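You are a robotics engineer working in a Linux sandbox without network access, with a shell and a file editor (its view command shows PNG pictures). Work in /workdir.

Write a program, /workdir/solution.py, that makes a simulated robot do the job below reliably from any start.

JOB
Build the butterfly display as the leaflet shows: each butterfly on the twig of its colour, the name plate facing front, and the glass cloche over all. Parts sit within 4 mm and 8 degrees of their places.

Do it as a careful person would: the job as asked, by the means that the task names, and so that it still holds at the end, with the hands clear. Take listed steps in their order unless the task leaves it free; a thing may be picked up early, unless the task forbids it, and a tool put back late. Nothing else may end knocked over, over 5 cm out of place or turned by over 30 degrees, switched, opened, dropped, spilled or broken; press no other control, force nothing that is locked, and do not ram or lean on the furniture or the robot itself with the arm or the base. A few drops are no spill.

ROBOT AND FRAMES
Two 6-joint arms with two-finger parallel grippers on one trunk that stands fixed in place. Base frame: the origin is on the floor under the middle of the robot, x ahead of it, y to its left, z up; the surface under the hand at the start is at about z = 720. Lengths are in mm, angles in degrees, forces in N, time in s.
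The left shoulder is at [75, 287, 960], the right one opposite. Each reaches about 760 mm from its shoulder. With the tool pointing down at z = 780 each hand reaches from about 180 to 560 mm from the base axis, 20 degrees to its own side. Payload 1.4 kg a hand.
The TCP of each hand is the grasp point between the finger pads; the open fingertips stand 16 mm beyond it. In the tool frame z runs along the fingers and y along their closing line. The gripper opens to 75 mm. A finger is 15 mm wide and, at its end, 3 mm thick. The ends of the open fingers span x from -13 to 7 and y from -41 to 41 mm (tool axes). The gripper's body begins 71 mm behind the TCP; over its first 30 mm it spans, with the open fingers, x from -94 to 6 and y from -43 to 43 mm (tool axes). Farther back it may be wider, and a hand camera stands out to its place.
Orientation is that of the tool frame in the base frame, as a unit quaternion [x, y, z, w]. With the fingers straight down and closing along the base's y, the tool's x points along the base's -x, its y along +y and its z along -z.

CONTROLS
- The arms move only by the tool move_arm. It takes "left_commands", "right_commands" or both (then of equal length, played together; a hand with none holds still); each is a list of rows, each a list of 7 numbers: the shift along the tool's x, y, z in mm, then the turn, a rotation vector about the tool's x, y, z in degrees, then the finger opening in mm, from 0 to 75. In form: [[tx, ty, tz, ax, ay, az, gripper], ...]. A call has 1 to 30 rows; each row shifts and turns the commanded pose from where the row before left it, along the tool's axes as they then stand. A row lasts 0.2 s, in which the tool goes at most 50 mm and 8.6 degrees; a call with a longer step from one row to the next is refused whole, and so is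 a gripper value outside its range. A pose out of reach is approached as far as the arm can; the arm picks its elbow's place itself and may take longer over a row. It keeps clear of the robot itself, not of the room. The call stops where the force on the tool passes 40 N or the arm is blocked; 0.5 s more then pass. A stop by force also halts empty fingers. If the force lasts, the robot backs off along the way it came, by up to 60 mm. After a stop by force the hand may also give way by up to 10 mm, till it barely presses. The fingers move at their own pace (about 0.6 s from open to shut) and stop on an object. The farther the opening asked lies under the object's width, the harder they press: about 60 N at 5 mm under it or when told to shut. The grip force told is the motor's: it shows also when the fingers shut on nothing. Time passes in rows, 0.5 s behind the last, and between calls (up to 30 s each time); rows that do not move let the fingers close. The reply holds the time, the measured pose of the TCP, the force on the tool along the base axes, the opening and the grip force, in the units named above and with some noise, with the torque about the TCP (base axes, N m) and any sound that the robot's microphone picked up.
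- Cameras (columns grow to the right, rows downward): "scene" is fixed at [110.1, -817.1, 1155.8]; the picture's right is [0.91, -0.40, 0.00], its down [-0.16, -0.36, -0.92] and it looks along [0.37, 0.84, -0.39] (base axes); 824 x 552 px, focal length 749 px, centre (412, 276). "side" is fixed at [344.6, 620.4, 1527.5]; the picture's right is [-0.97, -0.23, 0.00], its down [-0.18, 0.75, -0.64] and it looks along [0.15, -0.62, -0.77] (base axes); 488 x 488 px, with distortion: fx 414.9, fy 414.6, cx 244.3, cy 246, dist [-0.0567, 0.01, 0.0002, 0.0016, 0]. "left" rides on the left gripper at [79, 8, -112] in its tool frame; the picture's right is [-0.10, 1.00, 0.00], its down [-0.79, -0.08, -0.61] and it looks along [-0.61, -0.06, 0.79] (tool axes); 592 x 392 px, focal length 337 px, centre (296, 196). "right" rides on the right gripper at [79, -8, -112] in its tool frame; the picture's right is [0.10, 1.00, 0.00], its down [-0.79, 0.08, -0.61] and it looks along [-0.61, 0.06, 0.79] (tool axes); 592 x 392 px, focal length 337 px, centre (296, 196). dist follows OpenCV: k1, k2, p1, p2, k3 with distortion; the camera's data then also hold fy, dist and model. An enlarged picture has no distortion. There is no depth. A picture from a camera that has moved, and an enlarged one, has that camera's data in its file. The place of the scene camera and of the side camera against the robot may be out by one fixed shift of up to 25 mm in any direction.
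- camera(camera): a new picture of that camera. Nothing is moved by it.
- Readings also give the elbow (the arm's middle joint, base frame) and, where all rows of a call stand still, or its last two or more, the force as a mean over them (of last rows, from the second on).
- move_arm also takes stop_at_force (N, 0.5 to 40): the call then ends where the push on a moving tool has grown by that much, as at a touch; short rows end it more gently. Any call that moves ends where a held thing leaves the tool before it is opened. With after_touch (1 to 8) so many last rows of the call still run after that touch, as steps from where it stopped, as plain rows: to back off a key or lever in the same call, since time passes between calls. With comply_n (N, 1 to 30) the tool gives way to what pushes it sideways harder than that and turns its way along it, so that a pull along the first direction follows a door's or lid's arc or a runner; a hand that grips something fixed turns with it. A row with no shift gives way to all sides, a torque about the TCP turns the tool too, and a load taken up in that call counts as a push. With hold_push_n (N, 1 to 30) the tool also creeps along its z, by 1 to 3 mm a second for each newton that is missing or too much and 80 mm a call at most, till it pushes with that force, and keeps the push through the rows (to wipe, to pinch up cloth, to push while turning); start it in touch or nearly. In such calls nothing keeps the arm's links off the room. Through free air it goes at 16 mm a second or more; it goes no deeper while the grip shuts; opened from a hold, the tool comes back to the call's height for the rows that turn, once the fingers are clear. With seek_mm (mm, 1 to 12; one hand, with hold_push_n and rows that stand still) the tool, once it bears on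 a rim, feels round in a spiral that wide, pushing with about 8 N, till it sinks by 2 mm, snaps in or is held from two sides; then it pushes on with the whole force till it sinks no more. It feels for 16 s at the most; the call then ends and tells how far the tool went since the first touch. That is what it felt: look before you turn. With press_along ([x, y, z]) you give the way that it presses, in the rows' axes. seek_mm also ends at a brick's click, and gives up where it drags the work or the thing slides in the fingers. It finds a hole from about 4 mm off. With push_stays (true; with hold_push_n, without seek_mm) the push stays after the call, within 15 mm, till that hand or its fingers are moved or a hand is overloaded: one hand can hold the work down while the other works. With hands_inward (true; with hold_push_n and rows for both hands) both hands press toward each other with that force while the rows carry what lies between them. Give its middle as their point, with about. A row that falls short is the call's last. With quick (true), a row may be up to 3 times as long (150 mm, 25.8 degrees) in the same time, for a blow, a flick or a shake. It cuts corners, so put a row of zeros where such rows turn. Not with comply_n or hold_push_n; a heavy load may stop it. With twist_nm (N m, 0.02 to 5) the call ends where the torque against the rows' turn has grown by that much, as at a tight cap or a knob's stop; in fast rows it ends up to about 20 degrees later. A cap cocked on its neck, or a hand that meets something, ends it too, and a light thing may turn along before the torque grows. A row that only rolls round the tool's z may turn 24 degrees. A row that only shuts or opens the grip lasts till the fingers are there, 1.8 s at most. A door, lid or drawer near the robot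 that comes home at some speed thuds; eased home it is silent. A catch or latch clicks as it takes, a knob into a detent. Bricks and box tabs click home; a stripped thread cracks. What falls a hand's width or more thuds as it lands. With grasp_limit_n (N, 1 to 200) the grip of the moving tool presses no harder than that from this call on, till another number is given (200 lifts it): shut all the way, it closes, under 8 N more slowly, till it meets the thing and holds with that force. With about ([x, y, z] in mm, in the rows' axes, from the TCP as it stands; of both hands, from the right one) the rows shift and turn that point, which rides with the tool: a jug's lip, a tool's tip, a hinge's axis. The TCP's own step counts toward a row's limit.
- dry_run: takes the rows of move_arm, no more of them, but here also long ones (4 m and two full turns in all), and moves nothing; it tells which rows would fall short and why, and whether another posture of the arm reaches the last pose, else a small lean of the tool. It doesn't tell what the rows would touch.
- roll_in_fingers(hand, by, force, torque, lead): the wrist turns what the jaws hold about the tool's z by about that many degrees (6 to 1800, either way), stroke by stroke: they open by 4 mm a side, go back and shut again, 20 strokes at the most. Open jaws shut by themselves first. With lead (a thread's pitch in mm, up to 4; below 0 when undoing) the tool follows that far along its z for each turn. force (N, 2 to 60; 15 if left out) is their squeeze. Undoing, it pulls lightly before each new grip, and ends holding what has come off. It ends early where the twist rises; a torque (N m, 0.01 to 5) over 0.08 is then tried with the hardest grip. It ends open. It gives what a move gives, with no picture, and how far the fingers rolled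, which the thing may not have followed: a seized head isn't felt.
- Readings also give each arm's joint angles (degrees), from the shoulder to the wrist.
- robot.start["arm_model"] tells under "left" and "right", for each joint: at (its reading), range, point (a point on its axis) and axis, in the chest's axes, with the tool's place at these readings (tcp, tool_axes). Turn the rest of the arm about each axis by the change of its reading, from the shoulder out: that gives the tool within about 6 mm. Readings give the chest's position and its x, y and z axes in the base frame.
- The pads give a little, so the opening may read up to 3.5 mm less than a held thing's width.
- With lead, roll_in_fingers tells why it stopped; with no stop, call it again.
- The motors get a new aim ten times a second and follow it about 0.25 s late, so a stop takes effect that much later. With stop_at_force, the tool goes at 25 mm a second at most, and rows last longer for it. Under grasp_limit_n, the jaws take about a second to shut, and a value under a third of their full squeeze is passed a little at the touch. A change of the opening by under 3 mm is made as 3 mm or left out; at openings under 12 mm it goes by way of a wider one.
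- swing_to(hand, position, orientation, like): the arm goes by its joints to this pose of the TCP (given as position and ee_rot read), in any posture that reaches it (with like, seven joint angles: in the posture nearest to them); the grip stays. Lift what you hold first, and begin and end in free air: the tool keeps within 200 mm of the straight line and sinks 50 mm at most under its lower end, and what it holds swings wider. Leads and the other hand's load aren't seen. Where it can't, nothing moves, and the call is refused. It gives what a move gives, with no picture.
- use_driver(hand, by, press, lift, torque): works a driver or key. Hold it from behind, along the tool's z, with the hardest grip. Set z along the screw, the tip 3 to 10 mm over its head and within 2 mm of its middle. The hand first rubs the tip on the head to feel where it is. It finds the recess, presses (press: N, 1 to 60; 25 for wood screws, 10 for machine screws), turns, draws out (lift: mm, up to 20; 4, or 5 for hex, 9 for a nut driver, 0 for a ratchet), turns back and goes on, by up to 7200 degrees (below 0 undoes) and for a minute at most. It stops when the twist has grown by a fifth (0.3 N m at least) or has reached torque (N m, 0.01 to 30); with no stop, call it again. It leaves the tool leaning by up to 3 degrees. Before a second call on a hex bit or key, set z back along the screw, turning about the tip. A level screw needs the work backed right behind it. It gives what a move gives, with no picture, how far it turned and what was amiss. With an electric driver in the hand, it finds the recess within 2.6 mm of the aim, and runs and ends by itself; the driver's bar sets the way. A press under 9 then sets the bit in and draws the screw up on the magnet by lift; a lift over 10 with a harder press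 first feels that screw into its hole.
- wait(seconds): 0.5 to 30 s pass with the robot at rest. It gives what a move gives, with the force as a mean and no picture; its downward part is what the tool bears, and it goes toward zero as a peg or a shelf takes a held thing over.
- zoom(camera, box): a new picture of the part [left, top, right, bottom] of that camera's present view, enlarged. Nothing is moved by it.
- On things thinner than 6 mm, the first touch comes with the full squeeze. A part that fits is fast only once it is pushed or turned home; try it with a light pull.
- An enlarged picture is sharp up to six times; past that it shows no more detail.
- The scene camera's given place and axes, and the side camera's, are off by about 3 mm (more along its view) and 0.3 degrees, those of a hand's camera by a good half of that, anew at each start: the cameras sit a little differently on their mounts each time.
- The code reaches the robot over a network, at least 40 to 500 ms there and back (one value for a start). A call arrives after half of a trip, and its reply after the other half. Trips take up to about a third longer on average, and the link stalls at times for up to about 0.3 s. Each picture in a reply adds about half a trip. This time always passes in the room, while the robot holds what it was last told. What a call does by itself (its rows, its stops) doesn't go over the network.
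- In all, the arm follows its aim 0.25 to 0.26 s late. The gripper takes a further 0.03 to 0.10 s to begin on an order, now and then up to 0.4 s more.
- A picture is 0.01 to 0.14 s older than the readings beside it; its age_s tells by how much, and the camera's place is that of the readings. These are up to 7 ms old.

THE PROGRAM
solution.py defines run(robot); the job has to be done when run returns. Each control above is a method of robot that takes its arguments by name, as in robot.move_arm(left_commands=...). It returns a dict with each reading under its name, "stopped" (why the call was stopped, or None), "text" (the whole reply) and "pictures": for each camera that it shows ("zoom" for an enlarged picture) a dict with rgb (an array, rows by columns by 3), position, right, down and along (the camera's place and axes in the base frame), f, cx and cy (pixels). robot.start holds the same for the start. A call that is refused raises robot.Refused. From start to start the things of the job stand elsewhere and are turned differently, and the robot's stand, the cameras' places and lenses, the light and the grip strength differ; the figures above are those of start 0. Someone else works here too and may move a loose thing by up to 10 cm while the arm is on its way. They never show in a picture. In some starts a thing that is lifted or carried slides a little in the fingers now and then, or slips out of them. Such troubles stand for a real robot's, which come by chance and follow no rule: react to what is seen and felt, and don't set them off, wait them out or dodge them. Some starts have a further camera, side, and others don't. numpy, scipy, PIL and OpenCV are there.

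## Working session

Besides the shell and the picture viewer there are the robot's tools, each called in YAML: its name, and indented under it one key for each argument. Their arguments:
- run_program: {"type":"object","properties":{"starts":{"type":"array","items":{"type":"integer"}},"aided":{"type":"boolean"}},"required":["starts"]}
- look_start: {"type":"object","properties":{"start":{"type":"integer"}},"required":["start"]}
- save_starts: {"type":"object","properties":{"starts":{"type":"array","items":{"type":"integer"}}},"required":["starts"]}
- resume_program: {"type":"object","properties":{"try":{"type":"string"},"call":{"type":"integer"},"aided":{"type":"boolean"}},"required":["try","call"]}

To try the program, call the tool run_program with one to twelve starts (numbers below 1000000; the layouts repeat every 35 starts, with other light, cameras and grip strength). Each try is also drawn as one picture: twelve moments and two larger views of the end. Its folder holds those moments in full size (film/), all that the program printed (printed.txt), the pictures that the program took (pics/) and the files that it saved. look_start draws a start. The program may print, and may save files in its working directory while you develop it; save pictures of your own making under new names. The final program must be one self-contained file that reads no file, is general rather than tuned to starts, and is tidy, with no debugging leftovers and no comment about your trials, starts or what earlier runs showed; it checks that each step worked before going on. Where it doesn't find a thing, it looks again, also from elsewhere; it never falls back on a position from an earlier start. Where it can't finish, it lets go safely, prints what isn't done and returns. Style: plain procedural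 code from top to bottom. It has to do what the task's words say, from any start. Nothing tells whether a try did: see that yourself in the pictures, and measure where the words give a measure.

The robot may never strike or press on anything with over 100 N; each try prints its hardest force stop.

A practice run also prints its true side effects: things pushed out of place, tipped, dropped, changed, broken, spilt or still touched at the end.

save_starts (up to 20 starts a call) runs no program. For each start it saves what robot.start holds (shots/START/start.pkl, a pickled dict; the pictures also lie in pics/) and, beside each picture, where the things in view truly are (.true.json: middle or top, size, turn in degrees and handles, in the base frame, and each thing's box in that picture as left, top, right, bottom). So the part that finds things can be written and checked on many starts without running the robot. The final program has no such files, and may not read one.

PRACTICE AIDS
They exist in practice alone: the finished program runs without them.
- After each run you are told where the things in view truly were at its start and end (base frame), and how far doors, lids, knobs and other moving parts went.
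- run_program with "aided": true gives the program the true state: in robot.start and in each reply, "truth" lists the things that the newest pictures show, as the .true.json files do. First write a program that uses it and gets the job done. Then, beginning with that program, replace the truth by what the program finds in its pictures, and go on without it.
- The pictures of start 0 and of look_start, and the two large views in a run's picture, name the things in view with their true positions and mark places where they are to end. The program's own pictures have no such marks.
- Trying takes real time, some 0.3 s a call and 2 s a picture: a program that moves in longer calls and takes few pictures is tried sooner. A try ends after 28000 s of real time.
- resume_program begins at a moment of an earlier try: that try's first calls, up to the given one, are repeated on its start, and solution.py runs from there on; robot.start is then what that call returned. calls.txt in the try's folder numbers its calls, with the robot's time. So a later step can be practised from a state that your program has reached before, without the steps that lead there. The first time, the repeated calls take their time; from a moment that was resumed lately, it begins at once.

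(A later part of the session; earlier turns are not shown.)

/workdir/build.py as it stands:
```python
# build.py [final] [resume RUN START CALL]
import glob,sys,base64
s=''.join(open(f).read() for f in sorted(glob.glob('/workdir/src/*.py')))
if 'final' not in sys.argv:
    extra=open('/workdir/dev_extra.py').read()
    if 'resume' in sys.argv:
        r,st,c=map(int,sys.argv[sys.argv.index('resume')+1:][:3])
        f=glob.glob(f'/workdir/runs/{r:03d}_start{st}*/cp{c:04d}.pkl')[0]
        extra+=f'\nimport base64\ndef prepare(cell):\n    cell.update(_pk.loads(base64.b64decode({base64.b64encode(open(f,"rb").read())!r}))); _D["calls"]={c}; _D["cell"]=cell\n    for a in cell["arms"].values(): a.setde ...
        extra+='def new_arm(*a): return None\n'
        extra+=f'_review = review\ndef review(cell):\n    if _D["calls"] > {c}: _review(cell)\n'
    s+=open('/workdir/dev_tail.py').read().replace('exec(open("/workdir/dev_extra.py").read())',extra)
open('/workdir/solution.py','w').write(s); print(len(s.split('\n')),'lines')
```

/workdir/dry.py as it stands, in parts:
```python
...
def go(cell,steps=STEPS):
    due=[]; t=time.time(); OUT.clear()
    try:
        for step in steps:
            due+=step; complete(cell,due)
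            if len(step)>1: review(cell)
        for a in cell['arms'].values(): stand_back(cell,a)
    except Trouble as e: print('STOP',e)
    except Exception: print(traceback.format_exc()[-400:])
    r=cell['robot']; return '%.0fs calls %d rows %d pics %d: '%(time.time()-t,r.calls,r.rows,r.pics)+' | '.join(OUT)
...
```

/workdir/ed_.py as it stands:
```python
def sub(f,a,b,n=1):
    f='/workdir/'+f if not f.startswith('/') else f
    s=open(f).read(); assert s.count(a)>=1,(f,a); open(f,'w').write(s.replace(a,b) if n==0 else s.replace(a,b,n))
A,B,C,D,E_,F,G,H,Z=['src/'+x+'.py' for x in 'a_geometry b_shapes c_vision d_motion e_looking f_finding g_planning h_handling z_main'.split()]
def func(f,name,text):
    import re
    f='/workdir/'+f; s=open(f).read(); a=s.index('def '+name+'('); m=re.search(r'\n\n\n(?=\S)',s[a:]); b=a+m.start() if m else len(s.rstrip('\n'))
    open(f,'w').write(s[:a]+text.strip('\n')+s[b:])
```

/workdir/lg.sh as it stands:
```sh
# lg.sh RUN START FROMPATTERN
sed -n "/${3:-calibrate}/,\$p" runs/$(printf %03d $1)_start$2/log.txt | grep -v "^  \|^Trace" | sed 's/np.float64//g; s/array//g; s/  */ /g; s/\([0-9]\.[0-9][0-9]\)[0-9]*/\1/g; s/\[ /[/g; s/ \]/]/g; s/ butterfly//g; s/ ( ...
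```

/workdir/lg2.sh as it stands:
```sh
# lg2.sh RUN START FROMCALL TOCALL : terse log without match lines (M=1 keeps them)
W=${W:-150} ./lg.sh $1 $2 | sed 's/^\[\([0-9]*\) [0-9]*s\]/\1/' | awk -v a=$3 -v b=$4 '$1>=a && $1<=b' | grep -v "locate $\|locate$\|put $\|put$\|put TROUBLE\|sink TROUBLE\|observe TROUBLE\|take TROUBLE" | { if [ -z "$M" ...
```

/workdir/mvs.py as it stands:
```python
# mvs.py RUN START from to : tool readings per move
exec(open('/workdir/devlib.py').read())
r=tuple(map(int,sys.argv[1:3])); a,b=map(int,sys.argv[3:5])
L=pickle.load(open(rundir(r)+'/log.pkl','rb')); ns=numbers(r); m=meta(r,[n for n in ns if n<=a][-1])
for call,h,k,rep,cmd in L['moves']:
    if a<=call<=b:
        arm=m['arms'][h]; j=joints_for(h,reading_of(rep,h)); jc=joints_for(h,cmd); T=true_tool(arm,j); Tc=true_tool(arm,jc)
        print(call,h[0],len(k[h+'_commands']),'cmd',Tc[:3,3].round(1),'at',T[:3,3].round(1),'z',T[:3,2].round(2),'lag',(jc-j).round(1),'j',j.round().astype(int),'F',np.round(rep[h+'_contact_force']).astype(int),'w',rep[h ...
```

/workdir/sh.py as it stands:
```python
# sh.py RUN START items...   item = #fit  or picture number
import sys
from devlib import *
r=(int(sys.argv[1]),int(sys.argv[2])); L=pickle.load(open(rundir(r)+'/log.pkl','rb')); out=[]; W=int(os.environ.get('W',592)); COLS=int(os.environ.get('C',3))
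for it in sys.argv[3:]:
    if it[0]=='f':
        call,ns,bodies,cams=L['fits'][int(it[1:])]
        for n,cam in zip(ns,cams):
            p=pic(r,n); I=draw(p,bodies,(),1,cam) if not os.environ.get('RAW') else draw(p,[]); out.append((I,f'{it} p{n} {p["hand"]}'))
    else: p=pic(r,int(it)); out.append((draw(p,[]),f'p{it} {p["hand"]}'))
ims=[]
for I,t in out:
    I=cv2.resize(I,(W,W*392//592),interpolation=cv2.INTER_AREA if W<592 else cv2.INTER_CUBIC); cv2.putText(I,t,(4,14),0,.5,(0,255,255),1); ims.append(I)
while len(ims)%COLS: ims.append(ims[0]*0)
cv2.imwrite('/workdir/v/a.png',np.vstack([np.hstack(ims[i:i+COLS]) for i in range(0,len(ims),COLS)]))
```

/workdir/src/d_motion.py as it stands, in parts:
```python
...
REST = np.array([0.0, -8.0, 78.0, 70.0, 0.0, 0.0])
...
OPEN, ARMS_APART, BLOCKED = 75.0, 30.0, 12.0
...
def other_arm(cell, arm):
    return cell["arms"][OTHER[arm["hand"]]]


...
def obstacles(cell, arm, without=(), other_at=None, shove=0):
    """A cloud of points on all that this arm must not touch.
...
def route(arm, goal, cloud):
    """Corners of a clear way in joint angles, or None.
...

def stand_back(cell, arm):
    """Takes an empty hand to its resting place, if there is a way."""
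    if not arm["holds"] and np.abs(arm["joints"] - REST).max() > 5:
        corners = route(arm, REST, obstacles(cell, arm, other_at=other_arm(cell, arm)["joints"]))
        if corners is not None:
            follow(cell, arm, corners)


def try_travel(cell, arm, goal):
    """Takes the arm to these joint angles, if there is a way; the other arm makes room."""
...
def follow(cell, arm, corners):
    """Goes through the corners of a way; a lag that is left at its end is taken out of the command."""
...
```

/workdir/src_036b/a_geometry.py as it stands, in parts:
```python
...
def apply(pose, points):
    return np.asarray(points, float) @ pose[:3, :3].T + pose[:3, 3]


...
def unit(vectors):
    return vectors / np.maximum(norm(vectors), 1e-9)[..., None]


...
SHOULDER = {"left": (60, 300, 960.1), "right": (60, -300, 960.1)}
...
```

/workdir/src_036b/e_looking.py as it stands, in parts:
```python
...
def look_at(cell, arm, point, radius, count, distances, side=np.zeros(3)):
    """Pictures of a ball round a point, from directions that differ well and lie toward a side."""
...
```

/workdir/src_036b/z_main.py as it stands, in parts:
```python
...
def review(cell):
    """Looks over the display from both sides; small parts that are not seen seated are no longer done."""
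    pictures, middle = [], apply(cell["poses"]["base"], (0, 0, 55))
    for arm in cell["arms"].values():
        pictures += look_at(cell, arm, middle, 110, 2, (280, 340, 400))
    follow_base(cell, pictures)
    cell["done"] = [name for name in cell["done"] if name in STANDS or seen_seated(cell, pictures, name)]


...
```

```bash
cd /workdir && find runs/036_start148 -maxdepth 1 ! -name 'p[0-9]*' ! -name 'cp*' | head -20; W=600 C=3 python3 sh.py 36 148 $(grep -E "match #[0-9]+ .* pink" runs/036_start148/log.txt | tail -2 | sed -E 's/.*match #([0-9]+).*/f\1/')
```

```text
runs/036_start148
runs/036_start148/log.txt
runs/036_start148/film
runs/036_start148/calls.txt
runs/036_start148/solution.py
runs/036_start148/printed.txt
runs/036_start148/pics
runs/036_start148/log.pkl
runs/036_start148/film.png
```

View /workdir/v/a.png

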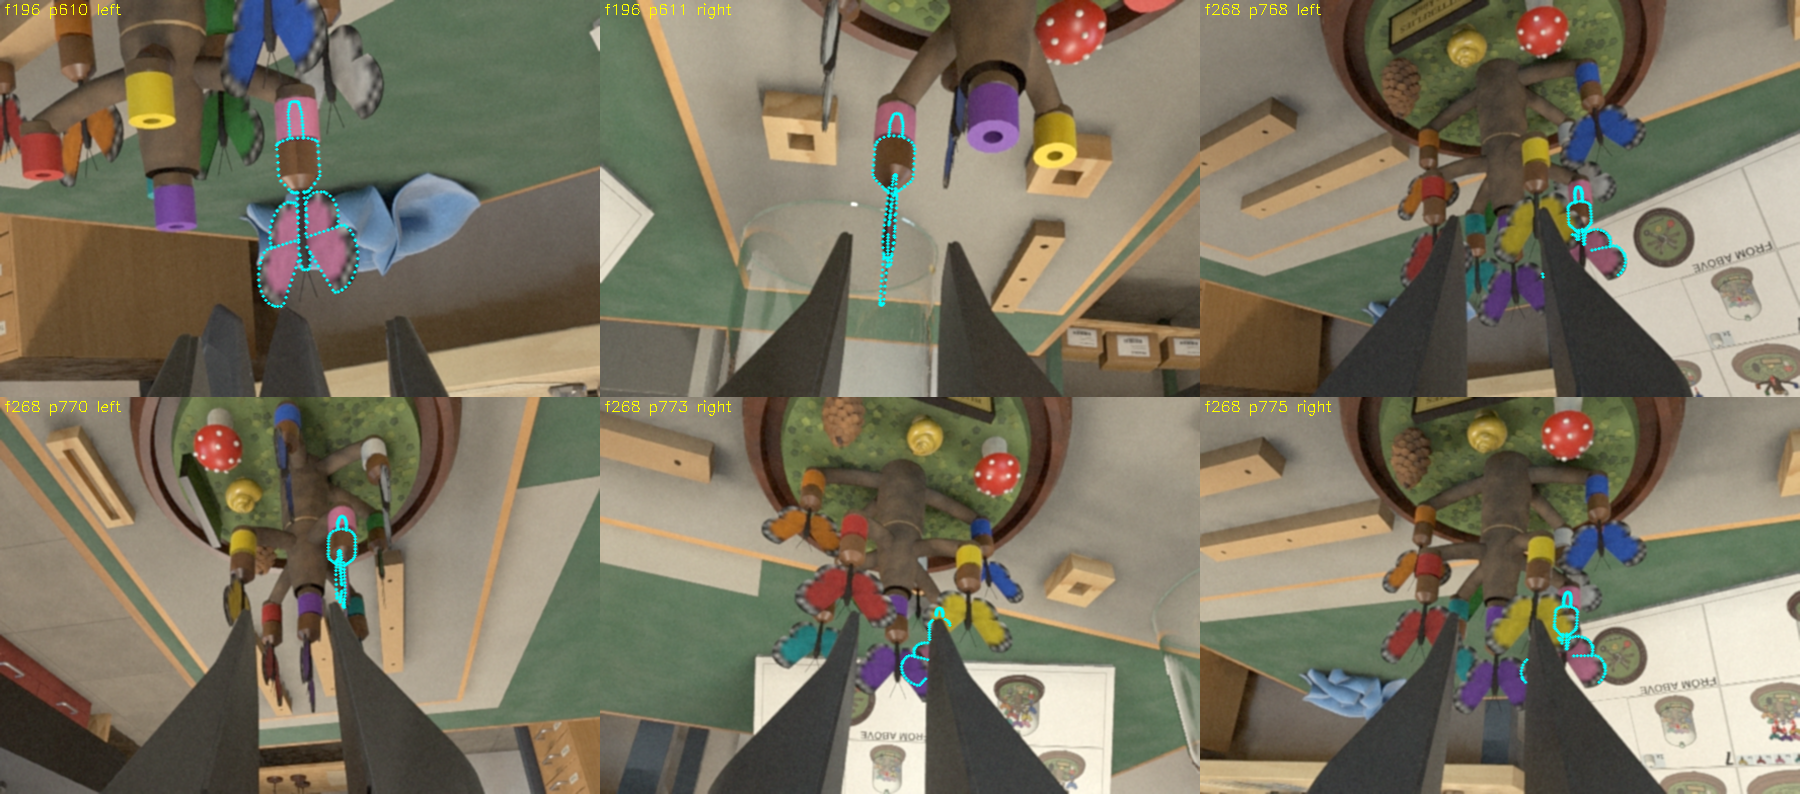

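```bash
cd /workdir && export OMP_NUM_THREADS=1 && cat > e1.py <<'E'
from ed_ import *
sub(Z,'''    pictures, middle = [], apply(cell["poses"]["base"], (0, 0, 55))
    for arm in cell["arms"].values():
        pictures += look_at(cell, arm, middle, 110, 2, (280, 340, 400))''','''    pictures, middle = [], apply(cell["poses"]["base"], (0, 0, 65 if "upper branch" in cell["done"] else 45))
    for hand, arm in cell["arms"].items():
        arm["opening"] = OPEN
        pictures += look_at(cell, arm, middle, 110, 2, (280, 340, 400), unit(SHOULDER[hand]) * (0, 0.3, 0))''')
E
grep -n "^SHOULDER" src/a_geometry.py; grep -n "def shortfall" -A14 src/a_geometry.py; cat dev_extra.py | head -60
```

```text
125:SHOULDER = {"left": (60, 300, 960.1), "right": (60, -300, 960.1)}
201:def shortfall(arm, joints):
202-    """What an almost straight arm loses of the lead that its tool has over the readings."""
203-    first, second, half_bend = np.radians([joints[..., 0], joints[..., 1], (joints[..., 2] - STRAIGHT_ELBOW) / 2])
204-    outward = arm["lead"][0] * np.cos(first) + arm["lead"][1] * np.sin(first)
205-    kept = np.clip(41 * np.sin(half_bend) / (np.abs(outward * np.sin(second + half_bend)) + 1e-6), 0, 1)
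206-    return np.multiply.outer(1 - kept, np.r_[arm["lead"], 0])
207-
208-
209-def true_tool(arm, joints):
210-    """Where the tool truly is in the table frame at these motor angles."""
211-    bent = joints + arm["offsets"] + sag(arm["hand"], joints, arm["load"])
212-    bent[..., 0] += arm["play"]
213-    return arm["mount"] @ shift(-shortfall(arm, joints)) @ links(arm["hand"], bent)[-1]
214-
215-
def print(*a, **k): log("PRINT", *a)
_install2 = install
def install(cell, name):
    if _D["calls"] > 1400 or cell["tries"][name] > 5: log("ABORT"); _print("abort at", name); raise SystemExit
    return _install2(cell, name)
```

```bash
cd /workdir && export OMP_NUM_THREADS=1 && cat > e1.py <<'E'
from ed_ import *
sub(Z,'''    pictures, middle = [], apply(cell["poses"]["base"], (0, 0, 55))
    for arm in cell["arms"].values():
        pictures += look_at(cell, arm, middle, 110, 2, (280, 340, 400))''','''    pictures, middle = [], apply(cell["poses"]["base"], (0, 0, 65 if "upper branch" in cell["done"] else 50))
    for hand, arm in cell["arms"].items():
        if stand_back(cell, arm):
            arm["opening"] = OPEN
        pictures += look_at(cell, arm, middle, 110, 2, (280, 340, 400), np.sign(SHOULDER[hand]) * (0, 0.25, 0))''')
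func(D,'stand_back','''
def stand_back(cell, arm):
    """Takes an empty hand to its resting place, if there is a way; tells whether it is there."""
    if not arm["holds"] and np.abs(arm["joints"] - REST).max() > 5:
        corners = route(arm, REST, obstacles(cell, arm, other_at=other_arm(cell, arm)["joints"]))
        if corners is not None:
            follow(cell, arm, corners)
    return np.abs(arm["joints"] - REST).max() <= 5
''')
E
python3 e1.py && python3 build.py && timeout 500 python3 dry.py 26/37 2>&1 | tail -5
```

```text
2458 lines
s/026_start37/cp0077.pkl 23s calls 405 rows 2788 pics 269: fir  -2l y-90 p40 | snai -3l y20 p40 | toad -36l y0 p130 ->STOP[-150.  111.  -26.] t77 | toad -2r y0 p60 | name -1r y90 p0 | lowe 0r y0 p30 | blue -5r y-90 p-15 | whit -9r y-90 p-20 | gree -10r y-101 p-5 | oran -9r y101 p-5 | uppe -6r y90 p60 | pink -14r y79 p35 | yell -8r y-90 p0 | purp -8r y-90 p-15 | teal -8r y-101 p-15 | red  -7r y-90 p-5 | cloc -3l y-60 p75
```

run_program:
  starts: [151,194,211,220,267,224]

```text
start 151: the program ran to its end; ended at 654 s after 338 calls; force stops 0; side effects: none; picture: runs/040_start151/film.png
truly, at the start (base frame, mm): round cloche base middle [477.0, -49.0, 747.0], turned -91.0 degrees; lower branch middle [318.0, 119.0, 746.0], turned 145.0 degrees; blue butterfly middle [452.0, -308.0, 763.0], turned -91.0 degrees; orange butterfly middle [527.0, -340.0, 763.0], turned -91.0 degrees; white butterfly middle [377.0, -352.0, 763.0], turned -91.0 degrees; green butterfly middle [530.0, -190.0, 763.0], turned -91.0 degrees; upper branch middle [600.0, 137.0, 764.0], turned -125.0 degrees; yellow butterfly middle [375.0, -427.0, 763.0], turned -91.0 degrees; red butterfly middle [528.0, -265.0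, 763.0], turned -91.0 degrees; pink butterfly middle [378.0, -277.0, 763.0], turned -91.0 degrees; teal butterfly middle [451.0, -383.0, 763.0], turned -91.0 degrees; purple butterfly middle [454.0, -233.0, 763.0], turned -91.0 degrees; snail shell middle [388.0, 392.0, 744.0], turned 78.0 degrees; toadstool middle [281.0, 268.0, 740.0], turned 41.0 degrees; fir cone middle [489.0, 173.0, 751.0], turned -105.0 degrees; butterfly name plate middle [337.0, -46.0, 748.0], turned -91.0 degrees
truly, at the end (base frame, mm): round cloche base middle [477.0, -49.0, 747.0], turned -91.0 degrees; lower branch middle [318.0, 119.0, 746.0], turned 145.0 degrees; blue butterfly middle [452.0, -308.0, 763.0], turned -91.0 degrees; orange butterfly middle [527.0, -340.0, 763.0], turned -91.0 degrees; white butterfly middle [377.0, -352.0, 763.0], turned -91.0 degrees; green butterfly middle [530.0, -190.0, 763.0], turned -91.0 degrees; upper branch middle [600.0, 137.0, 764.0], turned -125.0 degrees; yellow butterfly middle [375.0, -427.0, 763.0], turned -91.0 degrees; red butterfly middle [528.0, -265.0, 763.0], turned -91.0 degrees; pink butterfly middle [378.0, -277.0, 763.0], turned -91.0 degrees; teal butterfly middle [451.0, -383.0, 763.0], turned -91.0 degrees; purple butterfly middle [454.0, -233.0, 763.0], turned -91.0 degrees; snail shell middle [444.0, -48.0, 773.0], turned 53.0 degrees; toadstool middle [322.0, -168.0, 738.0], turned -3.0 degrees; fir cone middle [443.0, -91.0, 779.0], turned 112.0 degrees; butterfly name plate middle [418.0, -47.0, 771.0], turned -91.0 degrees
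abort at toadstool

start 194: the program ran to its end; ended at 1279 s after 845 calls; force stops 0; side effects: none; picture: runs/040_start194/film.png
truly, at the start (base frame, mm): round cloche base middle [475.0, -57.0, 747.0], turned -92.0 degrees; lower branch middle [414.0, 136.0, 765.0], turned -92.0 degrees; blue butterfly middle [444.0, -316.0, 763.0], turned -92.0 degrees; orange butterfly middle [518.0, -349.0, 763.0], turned -92.0 degrees; white butterfly middle [367.0, -358.0, 763.0], turned -92.0 degrees; green butterfly middle [524.0, -199.0, 763.0], turned -92.0 degrees; upper branch middle [555.0, 120.0, 768.0], turned -92.0 degrees; yellow butterfly middle [364.0, -433.0, 763.0], turned -92.0 degrees; red butterfly middle [521.0, -274.0, 763.0], turned -92.0 degrees; pink butterfly middle [371.0, -283.0, 763.0], turned -92.0 degrees; teal butterfly middle [441.0, -391.0, 763.0], turned -92.0 degrees; purple butterfly middle [447.0, -241.0, 763.0], turned -92.0 degrees; snail shell middle [427.0, 309.0, 744.0], turned 160.0 degrees; toadstool middle [351.0, 345.0, 750.0], turned -178.0 degrees; fir cone middle [338.0, 253.0, 751.0], turned -90.0 degrees; butterfly name plate middle [335.0, -51.0, 748.0], turned -92.0 degrees
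truly, at the end (base frame, mm): round cloche base middle [475.0, -57.0, 747.0], turned -92.0 degrees; lower branch middle [495.0, -57.0, 784.0], turned -93.0 degrees; blue butterfly middle [480.0, -5.0, 816.0], turned -93.0 degrees; orange butterfly middle [477.0, -110.0, 816.0], turned 87.0 degrees; white butterfly middle [522.0, -32.0, 816.0], turned -93.0 degrees; green butterfly middle [517.0, -85.0, 816.0], turned -92.0 degrees; upper branch middle [477.0, -56.0, 837.0], turned -92.0 degrees; yellow butterfly middle [454.0, -26.0, 870.0], turned -92.0 degrees; red butterfly middle [450.0, -85.0, 870.0], turned -92.0 degrees; pink butterfly middle [500.0, -23.0, 870.0], turned -92.0 degrees; teal butterfly middle [498.0, -90.0, 870.0], turned -92.0 degrees; purple butterfly middle [480.0, -56.0, 889.0], turned -93.0 degrees; snail shell middle [441.0, -55.0, 773.0], turned 97.0 degrees; toadstool middle [443.0, -12.0, 778.0], turned -152.0 degrees; fir cone middle [440.0, -99.0, 779.0], turned -4.0 degrees; butterfly name plate middle [416.0, -55.0, 771.0], turned -92.0 degrees

start 211: the program ran to its end; ended at 1328 s after 903 calls; force stops 0; side effects: none; picture: runs/040_start211/film.png
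truly, at the start (base frame, mm): round cloche base middle [523.0, -104.0, 747.0], turned -89.0 degrees; lower branch middle [529.0, 69.0, 748.0], turned -95.0 degrees; blue butterfly middle [506.0, -364.0, 763.0], turned -89.0 degrees; orange butterfly middle [582.0, -393.0, 763.0], turned -89.0 degrees; white butterfly middle [432.0, -410.0, 763.0], turned -89.0 degrees; green butterfly middle [580.0, -243.0, 763.0], turned -89.0 degrees; upper branch middle [637.0, 86.0, 764.0], turned 137.0 degrees; yellow butterfly middle [433.0, -485.0, 763.0], turned -89.0 degrees; red butterfly middle [581.0, -318.0, 763.0], turned -89.0 degrees; pink butterfly middle [431.0, -335.0, 763.0], turned -89.0 degrees; teal butterfly middle [507.0, -439.0, 763.0], turned -89.0 degrees; purple butterfly middle [505.0, -289.0, 763.0], turned -89.0 degrees; snail shell middle [448.0, 162.0, 744.0], turned 126.0 degrees; toadstool middle [375.0, 246.0, 750.0], turned 94.0 degrees; fir cone middle [374.0, 309.0, 751.0], turned -114.0 degrees; butterfly name plate middle [383.0, -106.0, 748.0], turned -89.0 degrees
truly, at the end (base frame, mm): round cloche base middle [523.0, -104.0, 747.0], turned -89.0 degrees; lower branch middle [543.0, -103.0, 784.0], turned -90.0 degrees; blue butterfly middle [528.0, -52.0, 816.0], turned -91.0 degrees; orange butterfly middle [527.0, -157.0, 816.0], turned -90.0 degrees; white butterfly middle [569.0, -78.0, 816.0], turned -88.0 degrees; green butterfly middle [568.0, -130.0, 816.0], turned -90.0 degrees; upper branch middle [524.0, -104.0, 837.0], turned -88.0 degrees; yellow butterfly middle [498.0, -75.0, 870.0], turned -94.0 degrees; red butterfly middle [502.0, -133.0, 870.0], turned -89.0 degrees; pink butterfly middle [549.0, -69.0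, 870.0], turned -86.0 degrees; teal butterfly middle [549.0, -137.0, 870.0], turned -89.0 degrees; purple butterfly middle [527.0, -104.0, 889.0], turned -89.0 degrees; snail shell middle [489.0, -105.0, 773.0], turned 98.0 degrees; toadstool middle [488.0, -62.0, 778.0], turned 153.0 degrees; fir cone middle [490.0, -147.0, 779.0], turned 105.0 degrees; butterfly name plate middle [464.0, -104.0, 771.0], turned -89.0 degrees

start 220: the program ran to its end; ended at 1338 s after 864 calls; force stops 0; side effects: none; picture: runs/040_start220/film.png
truly, at the start (base frame, mm): round cloche base middle [522.0, 0.0, 747.0], turned -90.0 degrees; lower branch middle [490.0, 177.0, 754.0], turned 149.0 degrees; blue butterfly middle [502.0, -260.0, 763.0], turned -90.0 degrees; orange butterfly middle [577.0, -290.0, 763.0], turned -90.0 degrees; white butterfly middle [427.0, -305.0, 763.0], turned -90.0 degrees; green butterfly middle [577.0, -140.0, 763.0], turned -90.0 degrees; upper branch middle [594.0, 180.0, 768.0], turned -90.0 degrees; yellow butterfly middle [427.0, -380.0, 763.0], turned -90.0 degrees; red butterfly middle [577.0, -215.0, 763.0], turned -90.0 degrees; pink butterfly middle [427.0, -230.0, 763.0], turned -90.0 degrees; teal butterfly middle [502.0, -335.0, 763.0], turned -90.0 degrees; purple butterfly middle [502.0, -185.0, 763.0], turned -90.0 degrees; snail shell middle [484.0, 465.0, 735.0], turned 51.0 degrees; toadstool middle [371.0, 297.0, 750.0], turned 171.0 degrees; fir cone middle [408.0, 473.0, 742.0], turned 39.0 degrees; butterfly name plate middle [382.0, 0.0, 748.0], turned -90.0 degrees
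truly, at the end (base frame, mm): round cloche base middle [522.0, 0.0, 747.0], turned -90.0 degrees; lower branch middle [542.0, 0.0, 784.0], turned -91.0 degrees; blue butterfly middle [528.0, 52.0, 816.0], turned -91.0 degrees; orange butterfly middle [525.0, -54.0, 816.0], turned -88.0 degrees; white butterfly middle [568.0, 26.0, 816.0], turned -90.0 degrees; green butterfly middle [566.0, -28.0, 816.0], turned -90.0 degrees; upper branch middle [523.0, -1.0, 837.0], turned -90.0 degrees; yellow butterfly middle [500.0, 28.0, 870.0], turned -90.0 degrees; red butterfly middle [499.0, -30.0, 870.0], turned -88.0 degrees; pink butterfly middle [546.0, 35.0, 870.0], turned -91.0 degrees; teal butterfly middle [548.0, -36.0, 870.0], turned -91.0 degrees; purple butterfly middle [527.0, -1.0, 889.0], turned -89.0 degrees; snail shell middle [488.0, -1.0, 773.0], turned 6.0 degrees; toadstool middle [488.0, 43.0, 778.0], turned -82.0 degrees; fir cone middle [488.0, -43.0, 779.0], turned -139.0 degrees; butterfly name plate middle [462.0, 0.0, 771.0], turned -90.0 degrees

start 267: the program ran to its end; ended at 1212 s after 873 calls; force stops 0; side effects: none; picture: runs/040_start267/film.png
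truly, at the start (base frame, mm): round cloche base middle [472.0, -100.0, 747.0], turned -90.0 degrees; lower branch middle [305.0, 126.0, 746.0], turned 30.0 degrees; blue butterfly middle [452.0, -360.0, 763.0], turned -90.0 degrees; orange butterfly middle [527.0, -390.0, 763.0], turned -90.0 degrees; white butterfly middle [377.0, -405.0, 763.0], turned -90.0 degrees; green butterfly middle [527.0, -240.0, 763.0], turned -90.0 degrees; upper branch middle [599.0, 89.0, 764.0], turned 46.0 degrees; yellow butterfly middle [377.0, -480.0, 763.0], turned -90.0 degrees; red butterfly middle [527.0, -315.0, 763.0], turned -90.0 degrees; pink butterfly middle [377.0, -330.0, 763.0], turned -90.0 degrees; teal butterfly middle [452.0, -435.0, 763.0], turned -90.0 degrees; purple butterfly middle [452.0, -285.0, 763.0], turned -90.0 degrees; snail shell middle [273.0, 204.0, 731.0], turned 93.0 degrees; toadstool middle [432.0, 142.0, 750.0], turned 84.0 degrees; fir cone middle [439.0, 368.0, 742.0], turned 131.0 degrees; butterfly name plate middle [332.0, -100.0, 748.0], turned -90.0 degrees
truly, at the end (base frame, mm): round cloche base middle [472.0, -100.0, 747.0], turned -90.0 degrees; lower branch middle [492.0, -100.0, 784.0], turned -91.0 degrees; blue butterfly middle [478.0, -49.0, 816.0], turned -91.0 degrees; orange butterfly middle [475.0, -151.0, 816.0], turned -90.0 degrees; white butterfly middle [517.0, -77.0, 816.0], turned -92.0 degrees; green butterfly middle [517.0, -127.0, 816.0], turned -91.0 degrees; upper branch middle [473.0, -100.0, 837.0], turned -89.0 degrees; yellow butterfly middle [450.0, -70.0, 870.0], turned -94.0 degrees; red butterfly middle [450.0, -130.0, 870.0], turned -90.0 degrees; pink butterfly middle [495.0, -64.0, 870.0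], turned -89.0 degrees; teal butterfly middle [497.0, -132.0, 870.0], turned -89.0 degrees; purple butterfly middle [475.0, -99.0, 889.0], turned -90.0 degrees; snail shell middle [438.0, -100.0, 773.0], turned 106.0 degrees; toadstool middle [438.0, -57.0, 778.0], turned -121.0 degrees; fir cone middle [438.0, -143.0, 779.0], turned -14.0 degrees; butterfly name plate middle [412.0, -100.0, 771.0], turned -90.0 degrees

start 224: the program ran to its end; ended at 523 s after 268 calls; force stops 0; side effects: none; picture: runs/040_start224/film.png
truly, at the start (base frame, mm): round cloche base middle [422.0, -100.0, 747.0], turned -90.0 degrees; lower branch middle [353.0, 90.0, 765.0], turned -90.0 degrees; blue butterfly middle [402.0, -360.0, 763.0], turned -90.0 degrees; orange butterfly middle [477.0, -390.0, 763.0], turned -90.0 degrees; white butterfly middle [327.0, -405.0, 763.0], turned -90.0 degrees; green butterfly middle [477.0, -240.0, 763.0], turned -90.0 degrees; upper branch middle [560.0, 96.0, 764.0], turned -104.0 degrees; yellow butterfly middle [327.0, -480.0, 763.0], turned -90.0 degrees; red butterfly middle [477.0, -315.0, 763.0], turned -90.0 degrees; pink butterfly middle [327.0, -330.0, 763.0], turned -90.0 degrees; teal butterfly middle [402.0, -435.0, 763.0], turned -90.0 degrees; purple butterfly middle [402.0, -285.0, 763.0], turned -90.0 degrees; snail shell middle [349.0, 180.0, 744.0], turned -177.0 degrees; toadstool middle [326.0, 427.0, 729.0], turned -167.0 degrees; fir cone middle [274.0, 125.0, 751.0], turned 148.0 degrees; butterfly name plate middle [282.0, -100.0, 748.0], turned -90.0 degrees
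truly, at the end (base frame, mm): round cloche base middle [422.0, -100.0, 747.0], turned -90.0 degrees; lower branch middle [353.0, 90.0, 765.0], turned -90.0 degrees; blue butterfly middle [402.0, -360.0, 763.0], turned -90.0 degrees; orange butterfly middle [477.0, -390.0, 763.0], turned -90.0 degrees; white butterfly middle [327.0, -405.0, 763.0], turned -90.0 degrees; green butterfly middle [477.0, -240.0, 763.0], turned -90.0 degrees; upper branch middle [560.0, 96.0, 764.0], turned -104.0 degrees; yellow butterfly middle [327.0, -480.0, 763.0], turned -90.0 degrees; red butterfly middle [477.0, -315.0, 763.0], turned -90.0 degrees; pink butterfly middle [327.0, -330.0, 763.0], turned -90.0 degrees; teal butterfly middle [402.0, -435.0, 763.0], turned -90.0 degrees; purple butterfly middle [402.0, -285.0, 763.0], turned -90.0 degrees; snail shell middle [377.0, 151.0, 740.0], turned -41.0 degrees; toadstool middle [389.0, -57.0, 778.0], turned -21.0 degrees; fir cone middle [388.0, -143.0, 779.0], turned -34.0 degrees; butterfly name plate middle [362.0, -100.0, 771.0], turned -90.0 degrees
abort at snail
```

```bash
cd /workdir; grep -E "orange" runs/040_start194/log.txt | cut -c1-170 | tail -22; echo; grep -E "toadstool|PRINT" runs/040_start151/log.txt | grep -E "plan|PRINT|is_seated|install" | cut -c1-190
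```

```text
[75 118s] guesses orange butterfly [0.65 0.63 0.63 0.53 0.4  0.36 0.36 0.31 0.3  0.29 0.28 0.16 0.11 0.09 0.08] (array([  55., -291.,   -4.]), 'tilt 1')
[430 645s] ===== orange butterfly
[434 651s] match #135 [432, 434] orange butterfly [  54.2 -292.7  -32.6    0.4    0.1  179.9] d[-1.1 -2.  -0.4 -0.1  0.8 -9.1] r0.64 s0.61 (0.3s)
[434 651s] guesses orange butterfly [0.49 0.45 0.45 0.35 0.33 0.33 0.31 0.2 ] (array([  56., -288.,  -12.]), 'tilt 154')
[434 651s] is_seated orange butterfly False [  56.4 -239.9  -50.3    0.9   -1.  -178.9] (0.0s)
[434 651s] plan orange butterfly merit -2 right [ 0  0 20] y90 p10  (0.4s)
[436 657s] match #136 [436] orange butterfly [  54.5 -292.7  -32.7    0.3    0.3  180. ] d[ 0.3 -0.1 -0.1 -0.1 -0.1  0.1] r0.53 s0.77 (0.1s)
[438 660s] match #137 [438] orange butterfly [  54.9 -292.9  -32.9    0.    -0.3 -179.8] d[ 0.4 -0.2 -0.1 -0.  -0.2  0.2] r0.55 s0.82 (0.1s)
[438 660s] is_seated orange butterfly False [  57.1 -240.1  -50.6    1.3   -1.2 -178.6] (0.0s)
[467 700s] match #147 [466, 467] orange butterfly [  3.8 -51.2  21.8   3.7   1.6  -0.2] d[0.2 0.7 0.  4.  1.4 0.3] r0.67 s0.64 (0.3s)
[467 700s] is_seated orange butterfly True [ 0.1  0.7 -0.   4.   1.1  0.4] (0.0s)
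[478 724s] match #163 [471, 473, 476, 478] orange butterfly [  4.1 -51.1  21.5   4.    1.7  -0.7] d[ 0.1  0.3  0.2 -0.2 -0.4 -0.5] r0.65 s0.61 (0.5s)
[478 724s] is_seated orange butterfly True [ 0.1  0.9  0.2  3.8  0.7 -0.1] (0.0s)
[747 1112s] match #266 [740, 742, 745, 747] orange butterfly [  3.7 -51.1  22.5   4.3   0.9  -0.1] d[0.2 0.1 1.1 0.2 1.  0.5] r0.65 s0.62 (0.5s)
[747 1112s] is_seated orange butterfly True [0.4 1.1 1.2 4.  1.7 0.3] (0.0s)

[114 234s] PRINT fir cone: it does not sit in the fingers as expected; trying again
[197 385s] is_seated toadstool False [-175.7  277.9    5.    45.   151.6  -13.6] (0.0s)
[201 391s] plan toadstool merit -56 left [ 2  0 35] y0 p130 STOP [-160. -108.  -32.   40.   69.  -51.] (3.7s)
[205 403s] is_seated toadstool False [-176.2  277.7    2.2   45.1  152.1  -13.3] (0.0s)
[211 413s] PRINT toadstool: the left hand met something
[217 422s] is_seated toadstool False [-176.2  277.3    4.7   46.9  151.4  -13.4] (0.0s)
[221 429s] plan toadstool merit -64 left [ 2  0 35] y0 p130 STOP [-160. -108.  -32.   40.   69.  -51.] (2.8s)
[226 441s] is_seated toadstool False [-176.2  277.2    2.4   46.9  151.6  -13. ] (0.0s)
[233 453s] PRINT toadstool: the left hand met something
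[239 461s] is_seated toadstool False [-176.   277.1    4.8   46.6  151.4  -13.6] (0.0s)
[243 469s] plan toadstool merit -68 left [ 2  0 35] y0 p130 STOP [-160. -108.  -32.   40.   69.  -51.] (3.5s)
[248 482s] is_seated toadstool False [-176.4  277.     1.9   46.6  151.7  -13.1] (0.0s)
[253 490s] PRINT toadstool: the left hand met something
[259 499s] is_seated toadstool False [-176.2  277.5    5.1   47.   151.3  -13.4] (0.0s)
[263 506s] plan toadstool merit -65 left [ 2  0 35] y0 p130 STOP [-160. -108.  -32.   40.   69.  -51.] (2.5s)
[268 518s] is_seated toadstool False [-176.4  277.     2.3   47.2  151.6  -13. ] (0.0s)
[274 528s] PRINT toadstool: the left hand met something
[316 606s] is_seated toadstool False [-175.8  277.9    6.    47.6  150.8  -12.9] (0.0s)
[320 613s] plan toadstool merit -53 left [ 1  0 18] y10 p120 STOP [-147. -106.  -32.   65.   55.  -83.] (3.1s)
[326 629s] is_seated toadstool False [-176.8  277.1    0.9   47.7  150.9  -12.9] (0.0s)
[338 654s] PRINT calls 338 robot time 654 real 945 cpu 107 rss 516
```

```bash
cd /workdir && grep -E "snail|PRINT" runs/040_start224/log.txt | grep -E "plan|PRINT|is_seated|install" | cut -c1-190; for s in 194 211 220 267; do echo == $s; grep -hE "DROP|PRINT|ABORT| ! |STOP|is_seated cloche True" runs/040_start$s/log.txt | cut -c1-160; done
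```

```text
[125 241s] is_seated snail False [ -37.6  280.1  -27.1    0.     0.  -169.6] (0.0s)
[130 257s] plan snail merit -9 left [ 0  1 18] y120 p30  (3.0s)
[134 268s] is_seated snail False [ -37.9  279.7  -26.7    0.2    0.9 -169.7] (0.0s)
[141 279s] PRINT snail: the fingers did not shut on it
[147 289s] is_seated snail False [  0.2 263.6 -15.5  76.  -49.3 -10.5] (0.0s)
[151 306s] PRINT snail: no grip reaches both the part and its seat
[157 318s] is_seated snail False [  0.  263.2 -15.5  74.8 -49.8  -9.7] (0.0s)
[161 331s] PRINT snail: no grip reaches both the part and its seat
[167 344s] is_seated snail False [ -0.6 262.7 -14.4  74.5 -50.5  -8.7] (0.0s)
[171 357s] PRINT snail: no grip reaches both the part and its seat
[264 511s] is_seated snail False [ -0.3 262.6 -14.6  75.4 -49.1 -10.6] (0.0s)
[268 523s] PRINT snail: no grip reaches both the part and its seat
[268 523s] PRINT calls 268 robot time 523 real 674 cpu 138 rss 525
== 194
[843 1272s] is_seated cloche True [ 0.5 -1.   0.5  0.   0.   0. ] (0.0s)
[845 1279s] PRINT The display is complete.
[845 1279s] PRINT calls 845 robot time 1279 real 1543 cpu 184 rss 511
== 211
[304 461s] PRINT lower branch: it does not go in; trying again
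[522 760s] plan upper branch merit -21 left [-1  0 64] y150 p45 STOP [-150.  113.  -36.   -0.   -0.   86.] (5.3s)
[901 1322s] is_seated cloche True [ 0.9 -0.7  0.6  0.   0.  -0. ] (0.0s)
[903 1328s] PRINT The display is complete.
[903 1328s] PRINT calls 903 robot time 1328 real 1586 cpu 179 rss 516
== 220
[278 458s] plan lower branch merit -20 left [ 0  3 47] y90 p30 STOP [-177.   99.  -34.  -28.   21.   -6.] (1.9s)
[862 1332s] is_seated cloche True [ 1.  -1.   0.1  0.   0.   0. ] (0.0s)
[864 1338s] PRINT The display is complete.
[864 1338s] PRINT calls 864 robot time 1338 real 1588 cpu 187 rss 512
== 267
[129 215s] plan snail merit -32 left [-2 -1 20] y-160 p80 STOP [  3. 180. -26.  51. -73.  14.] (9.5s)
[871 1206s] is_seated cloche True [-0.9 -1.5  0.7  0.  -0.   0. ] (0.0s)
[873 1212s] PRINT The display is complete.
[873 1212s] PRINT calls 873 robot time 1212 real 1458 cpu 190 rss 528
```

```bash
cd /workdir && export OMP_NUM_THREADS=1 && W=170 ./lg2.sh 40 224 120 151 | tail -32; python3 mvs.py 40 224 130 142; W=600 C=3 python3 sh.py 40 224 $(grep -E "^\[(125|132|134|147) .*match #[0-9]+ .* snail" runs/040_start224/log.txt | sort -t'r' -k9 | awk '{for(i=1;i<=NF;i++) if($i ~ /^r0\./) r=substr($i,2); if(r>best[$1]){best[$1]=r; id[$1]=$4}} END{for(k in id) print k, id[k]}' | sort | awk '{sub("#","f",$2); print $2}')
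```

```text
125 is_seated snail False [-37.6 280.1 -27.1 0. 0. -169.6]
130 plan snail merit -9 left [0 1 18] y120 p30
134 is_seated snail False [-37.9 279.7 -26.7 0.2 0.9 -169.7]
141 PRINT snail: the fingers did not shut on it
141 ===== snail
147 guesses snail [0.86 0.86 0.85 0.67 0.66] (([-43., 251., -24.]), 'tilt 90')
147 is_seated snail False [0.2 263.6 -15.5 76. -49.3 -10.5]
151 plan None
151 PRINT snail: no grip reaches both the part and its seat
151 ===== snail
131 l 22 cmd [-91.6 302.2  31.7] at [-90.6 301.3  32.9] z [ 0.32 -0.38 -0.87] lag [ 0.1  0.1  0.2 -0.2  0.1 -0. ] j [-15   8 145   2 -17  32] F [ 2  0 -1] w 36.1 
133 l 5 cmd [-81.2 292.7  12.2] at [-81.5 292.9  13.1] z [ 0.32 -0.38 -0.87] lag [-0.1  0.3 -0.2 -0.   0.2 -0.3] j [-16  14 144  -4 -17  31] F [0 0 0] w 36.1 
135 l 4 cmd [-77.8 286.4   0.1] at [-78.3 287.9   0.5] z [ 0.32 -0.38 -0.87] lag [-0.3  0.2 -0.2 -0.1  0.2 -0.4] j [-17  18 144  -8 -16  30] F [0 0 1] w 36.1 
136 l 3 cmd [-77.5 285.3   1.5] at [-77.7 286.7   1. ] z [ 0.32 -0.38 -0.87] lag [-0.2 -0.  -0.1  0.1  0.1 -0.4] j [-18  18 144  -7 -16  30] F [0 0 0] w 36.1 
137 l 3 cmd [-75.8 282.6  -5.3] at [-76.5 283.3  -5.1] z [ 0.32 -0.38 -0.87] lag [-0.1  0.2 -0.3  0.1  0.1 -0.2] j [-18  20 143  -9 -16  29] F [-1  1  1] w 36.1 
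138 l 2 cmd [-75.8 282.6  -5.3] at [-76.5 282.7  -5.6] z [ 0.32 -0.38 -0.87] lag [-0.2 -0.  -0.1 -0.   0.5 -0.3] j [-18  20 143  -9 -16  29] F [-1  1  0] w 0.4 
139 l 2 cmd [-75.8 282.6  -5.3] at [-74.7 283.7  -5.3] z [ 0.32 -0.38 -0.87] lag [-0.2 -0.1  0.1 -0.  -0.1 -0.2] j [-18  20 143  -9 -16  29] F [ 2 -2 -3] w 34.2 
140 l 5 cmd [-81.  288.4   8.9] at [-79.3 287.9   8.7] z [ 0.32 -0.38 -0.87] lag [ 0.2 -0.4  0.6 -0.4 -0.5  0.3] j [-17  16 144  -5 -16  29] F [ 1 -1 -1] w 34.2 
141 l 4 cmd [-90.8 301.7  33.6] at [-89.1 301.8  32.7] z [ 0.33 -0.38 -0.86] lag [ 0.1 -0.3 -0.   0.6 -0.5  0.2] j [-15   8 146   1 -17  32] F [ 4 -1 -2] w 34.2 
142 l 17 cmd [-154.6  285.1  148.9] at [-154.2  285.3  150.2] z [ 0.23  0.01 -0.97] lag [-0.1  0.1  0.2 -0.2  0.1 -0.3] j [-28  -8 126  51   6 -27] F [0 0 1] w 34.2 
```

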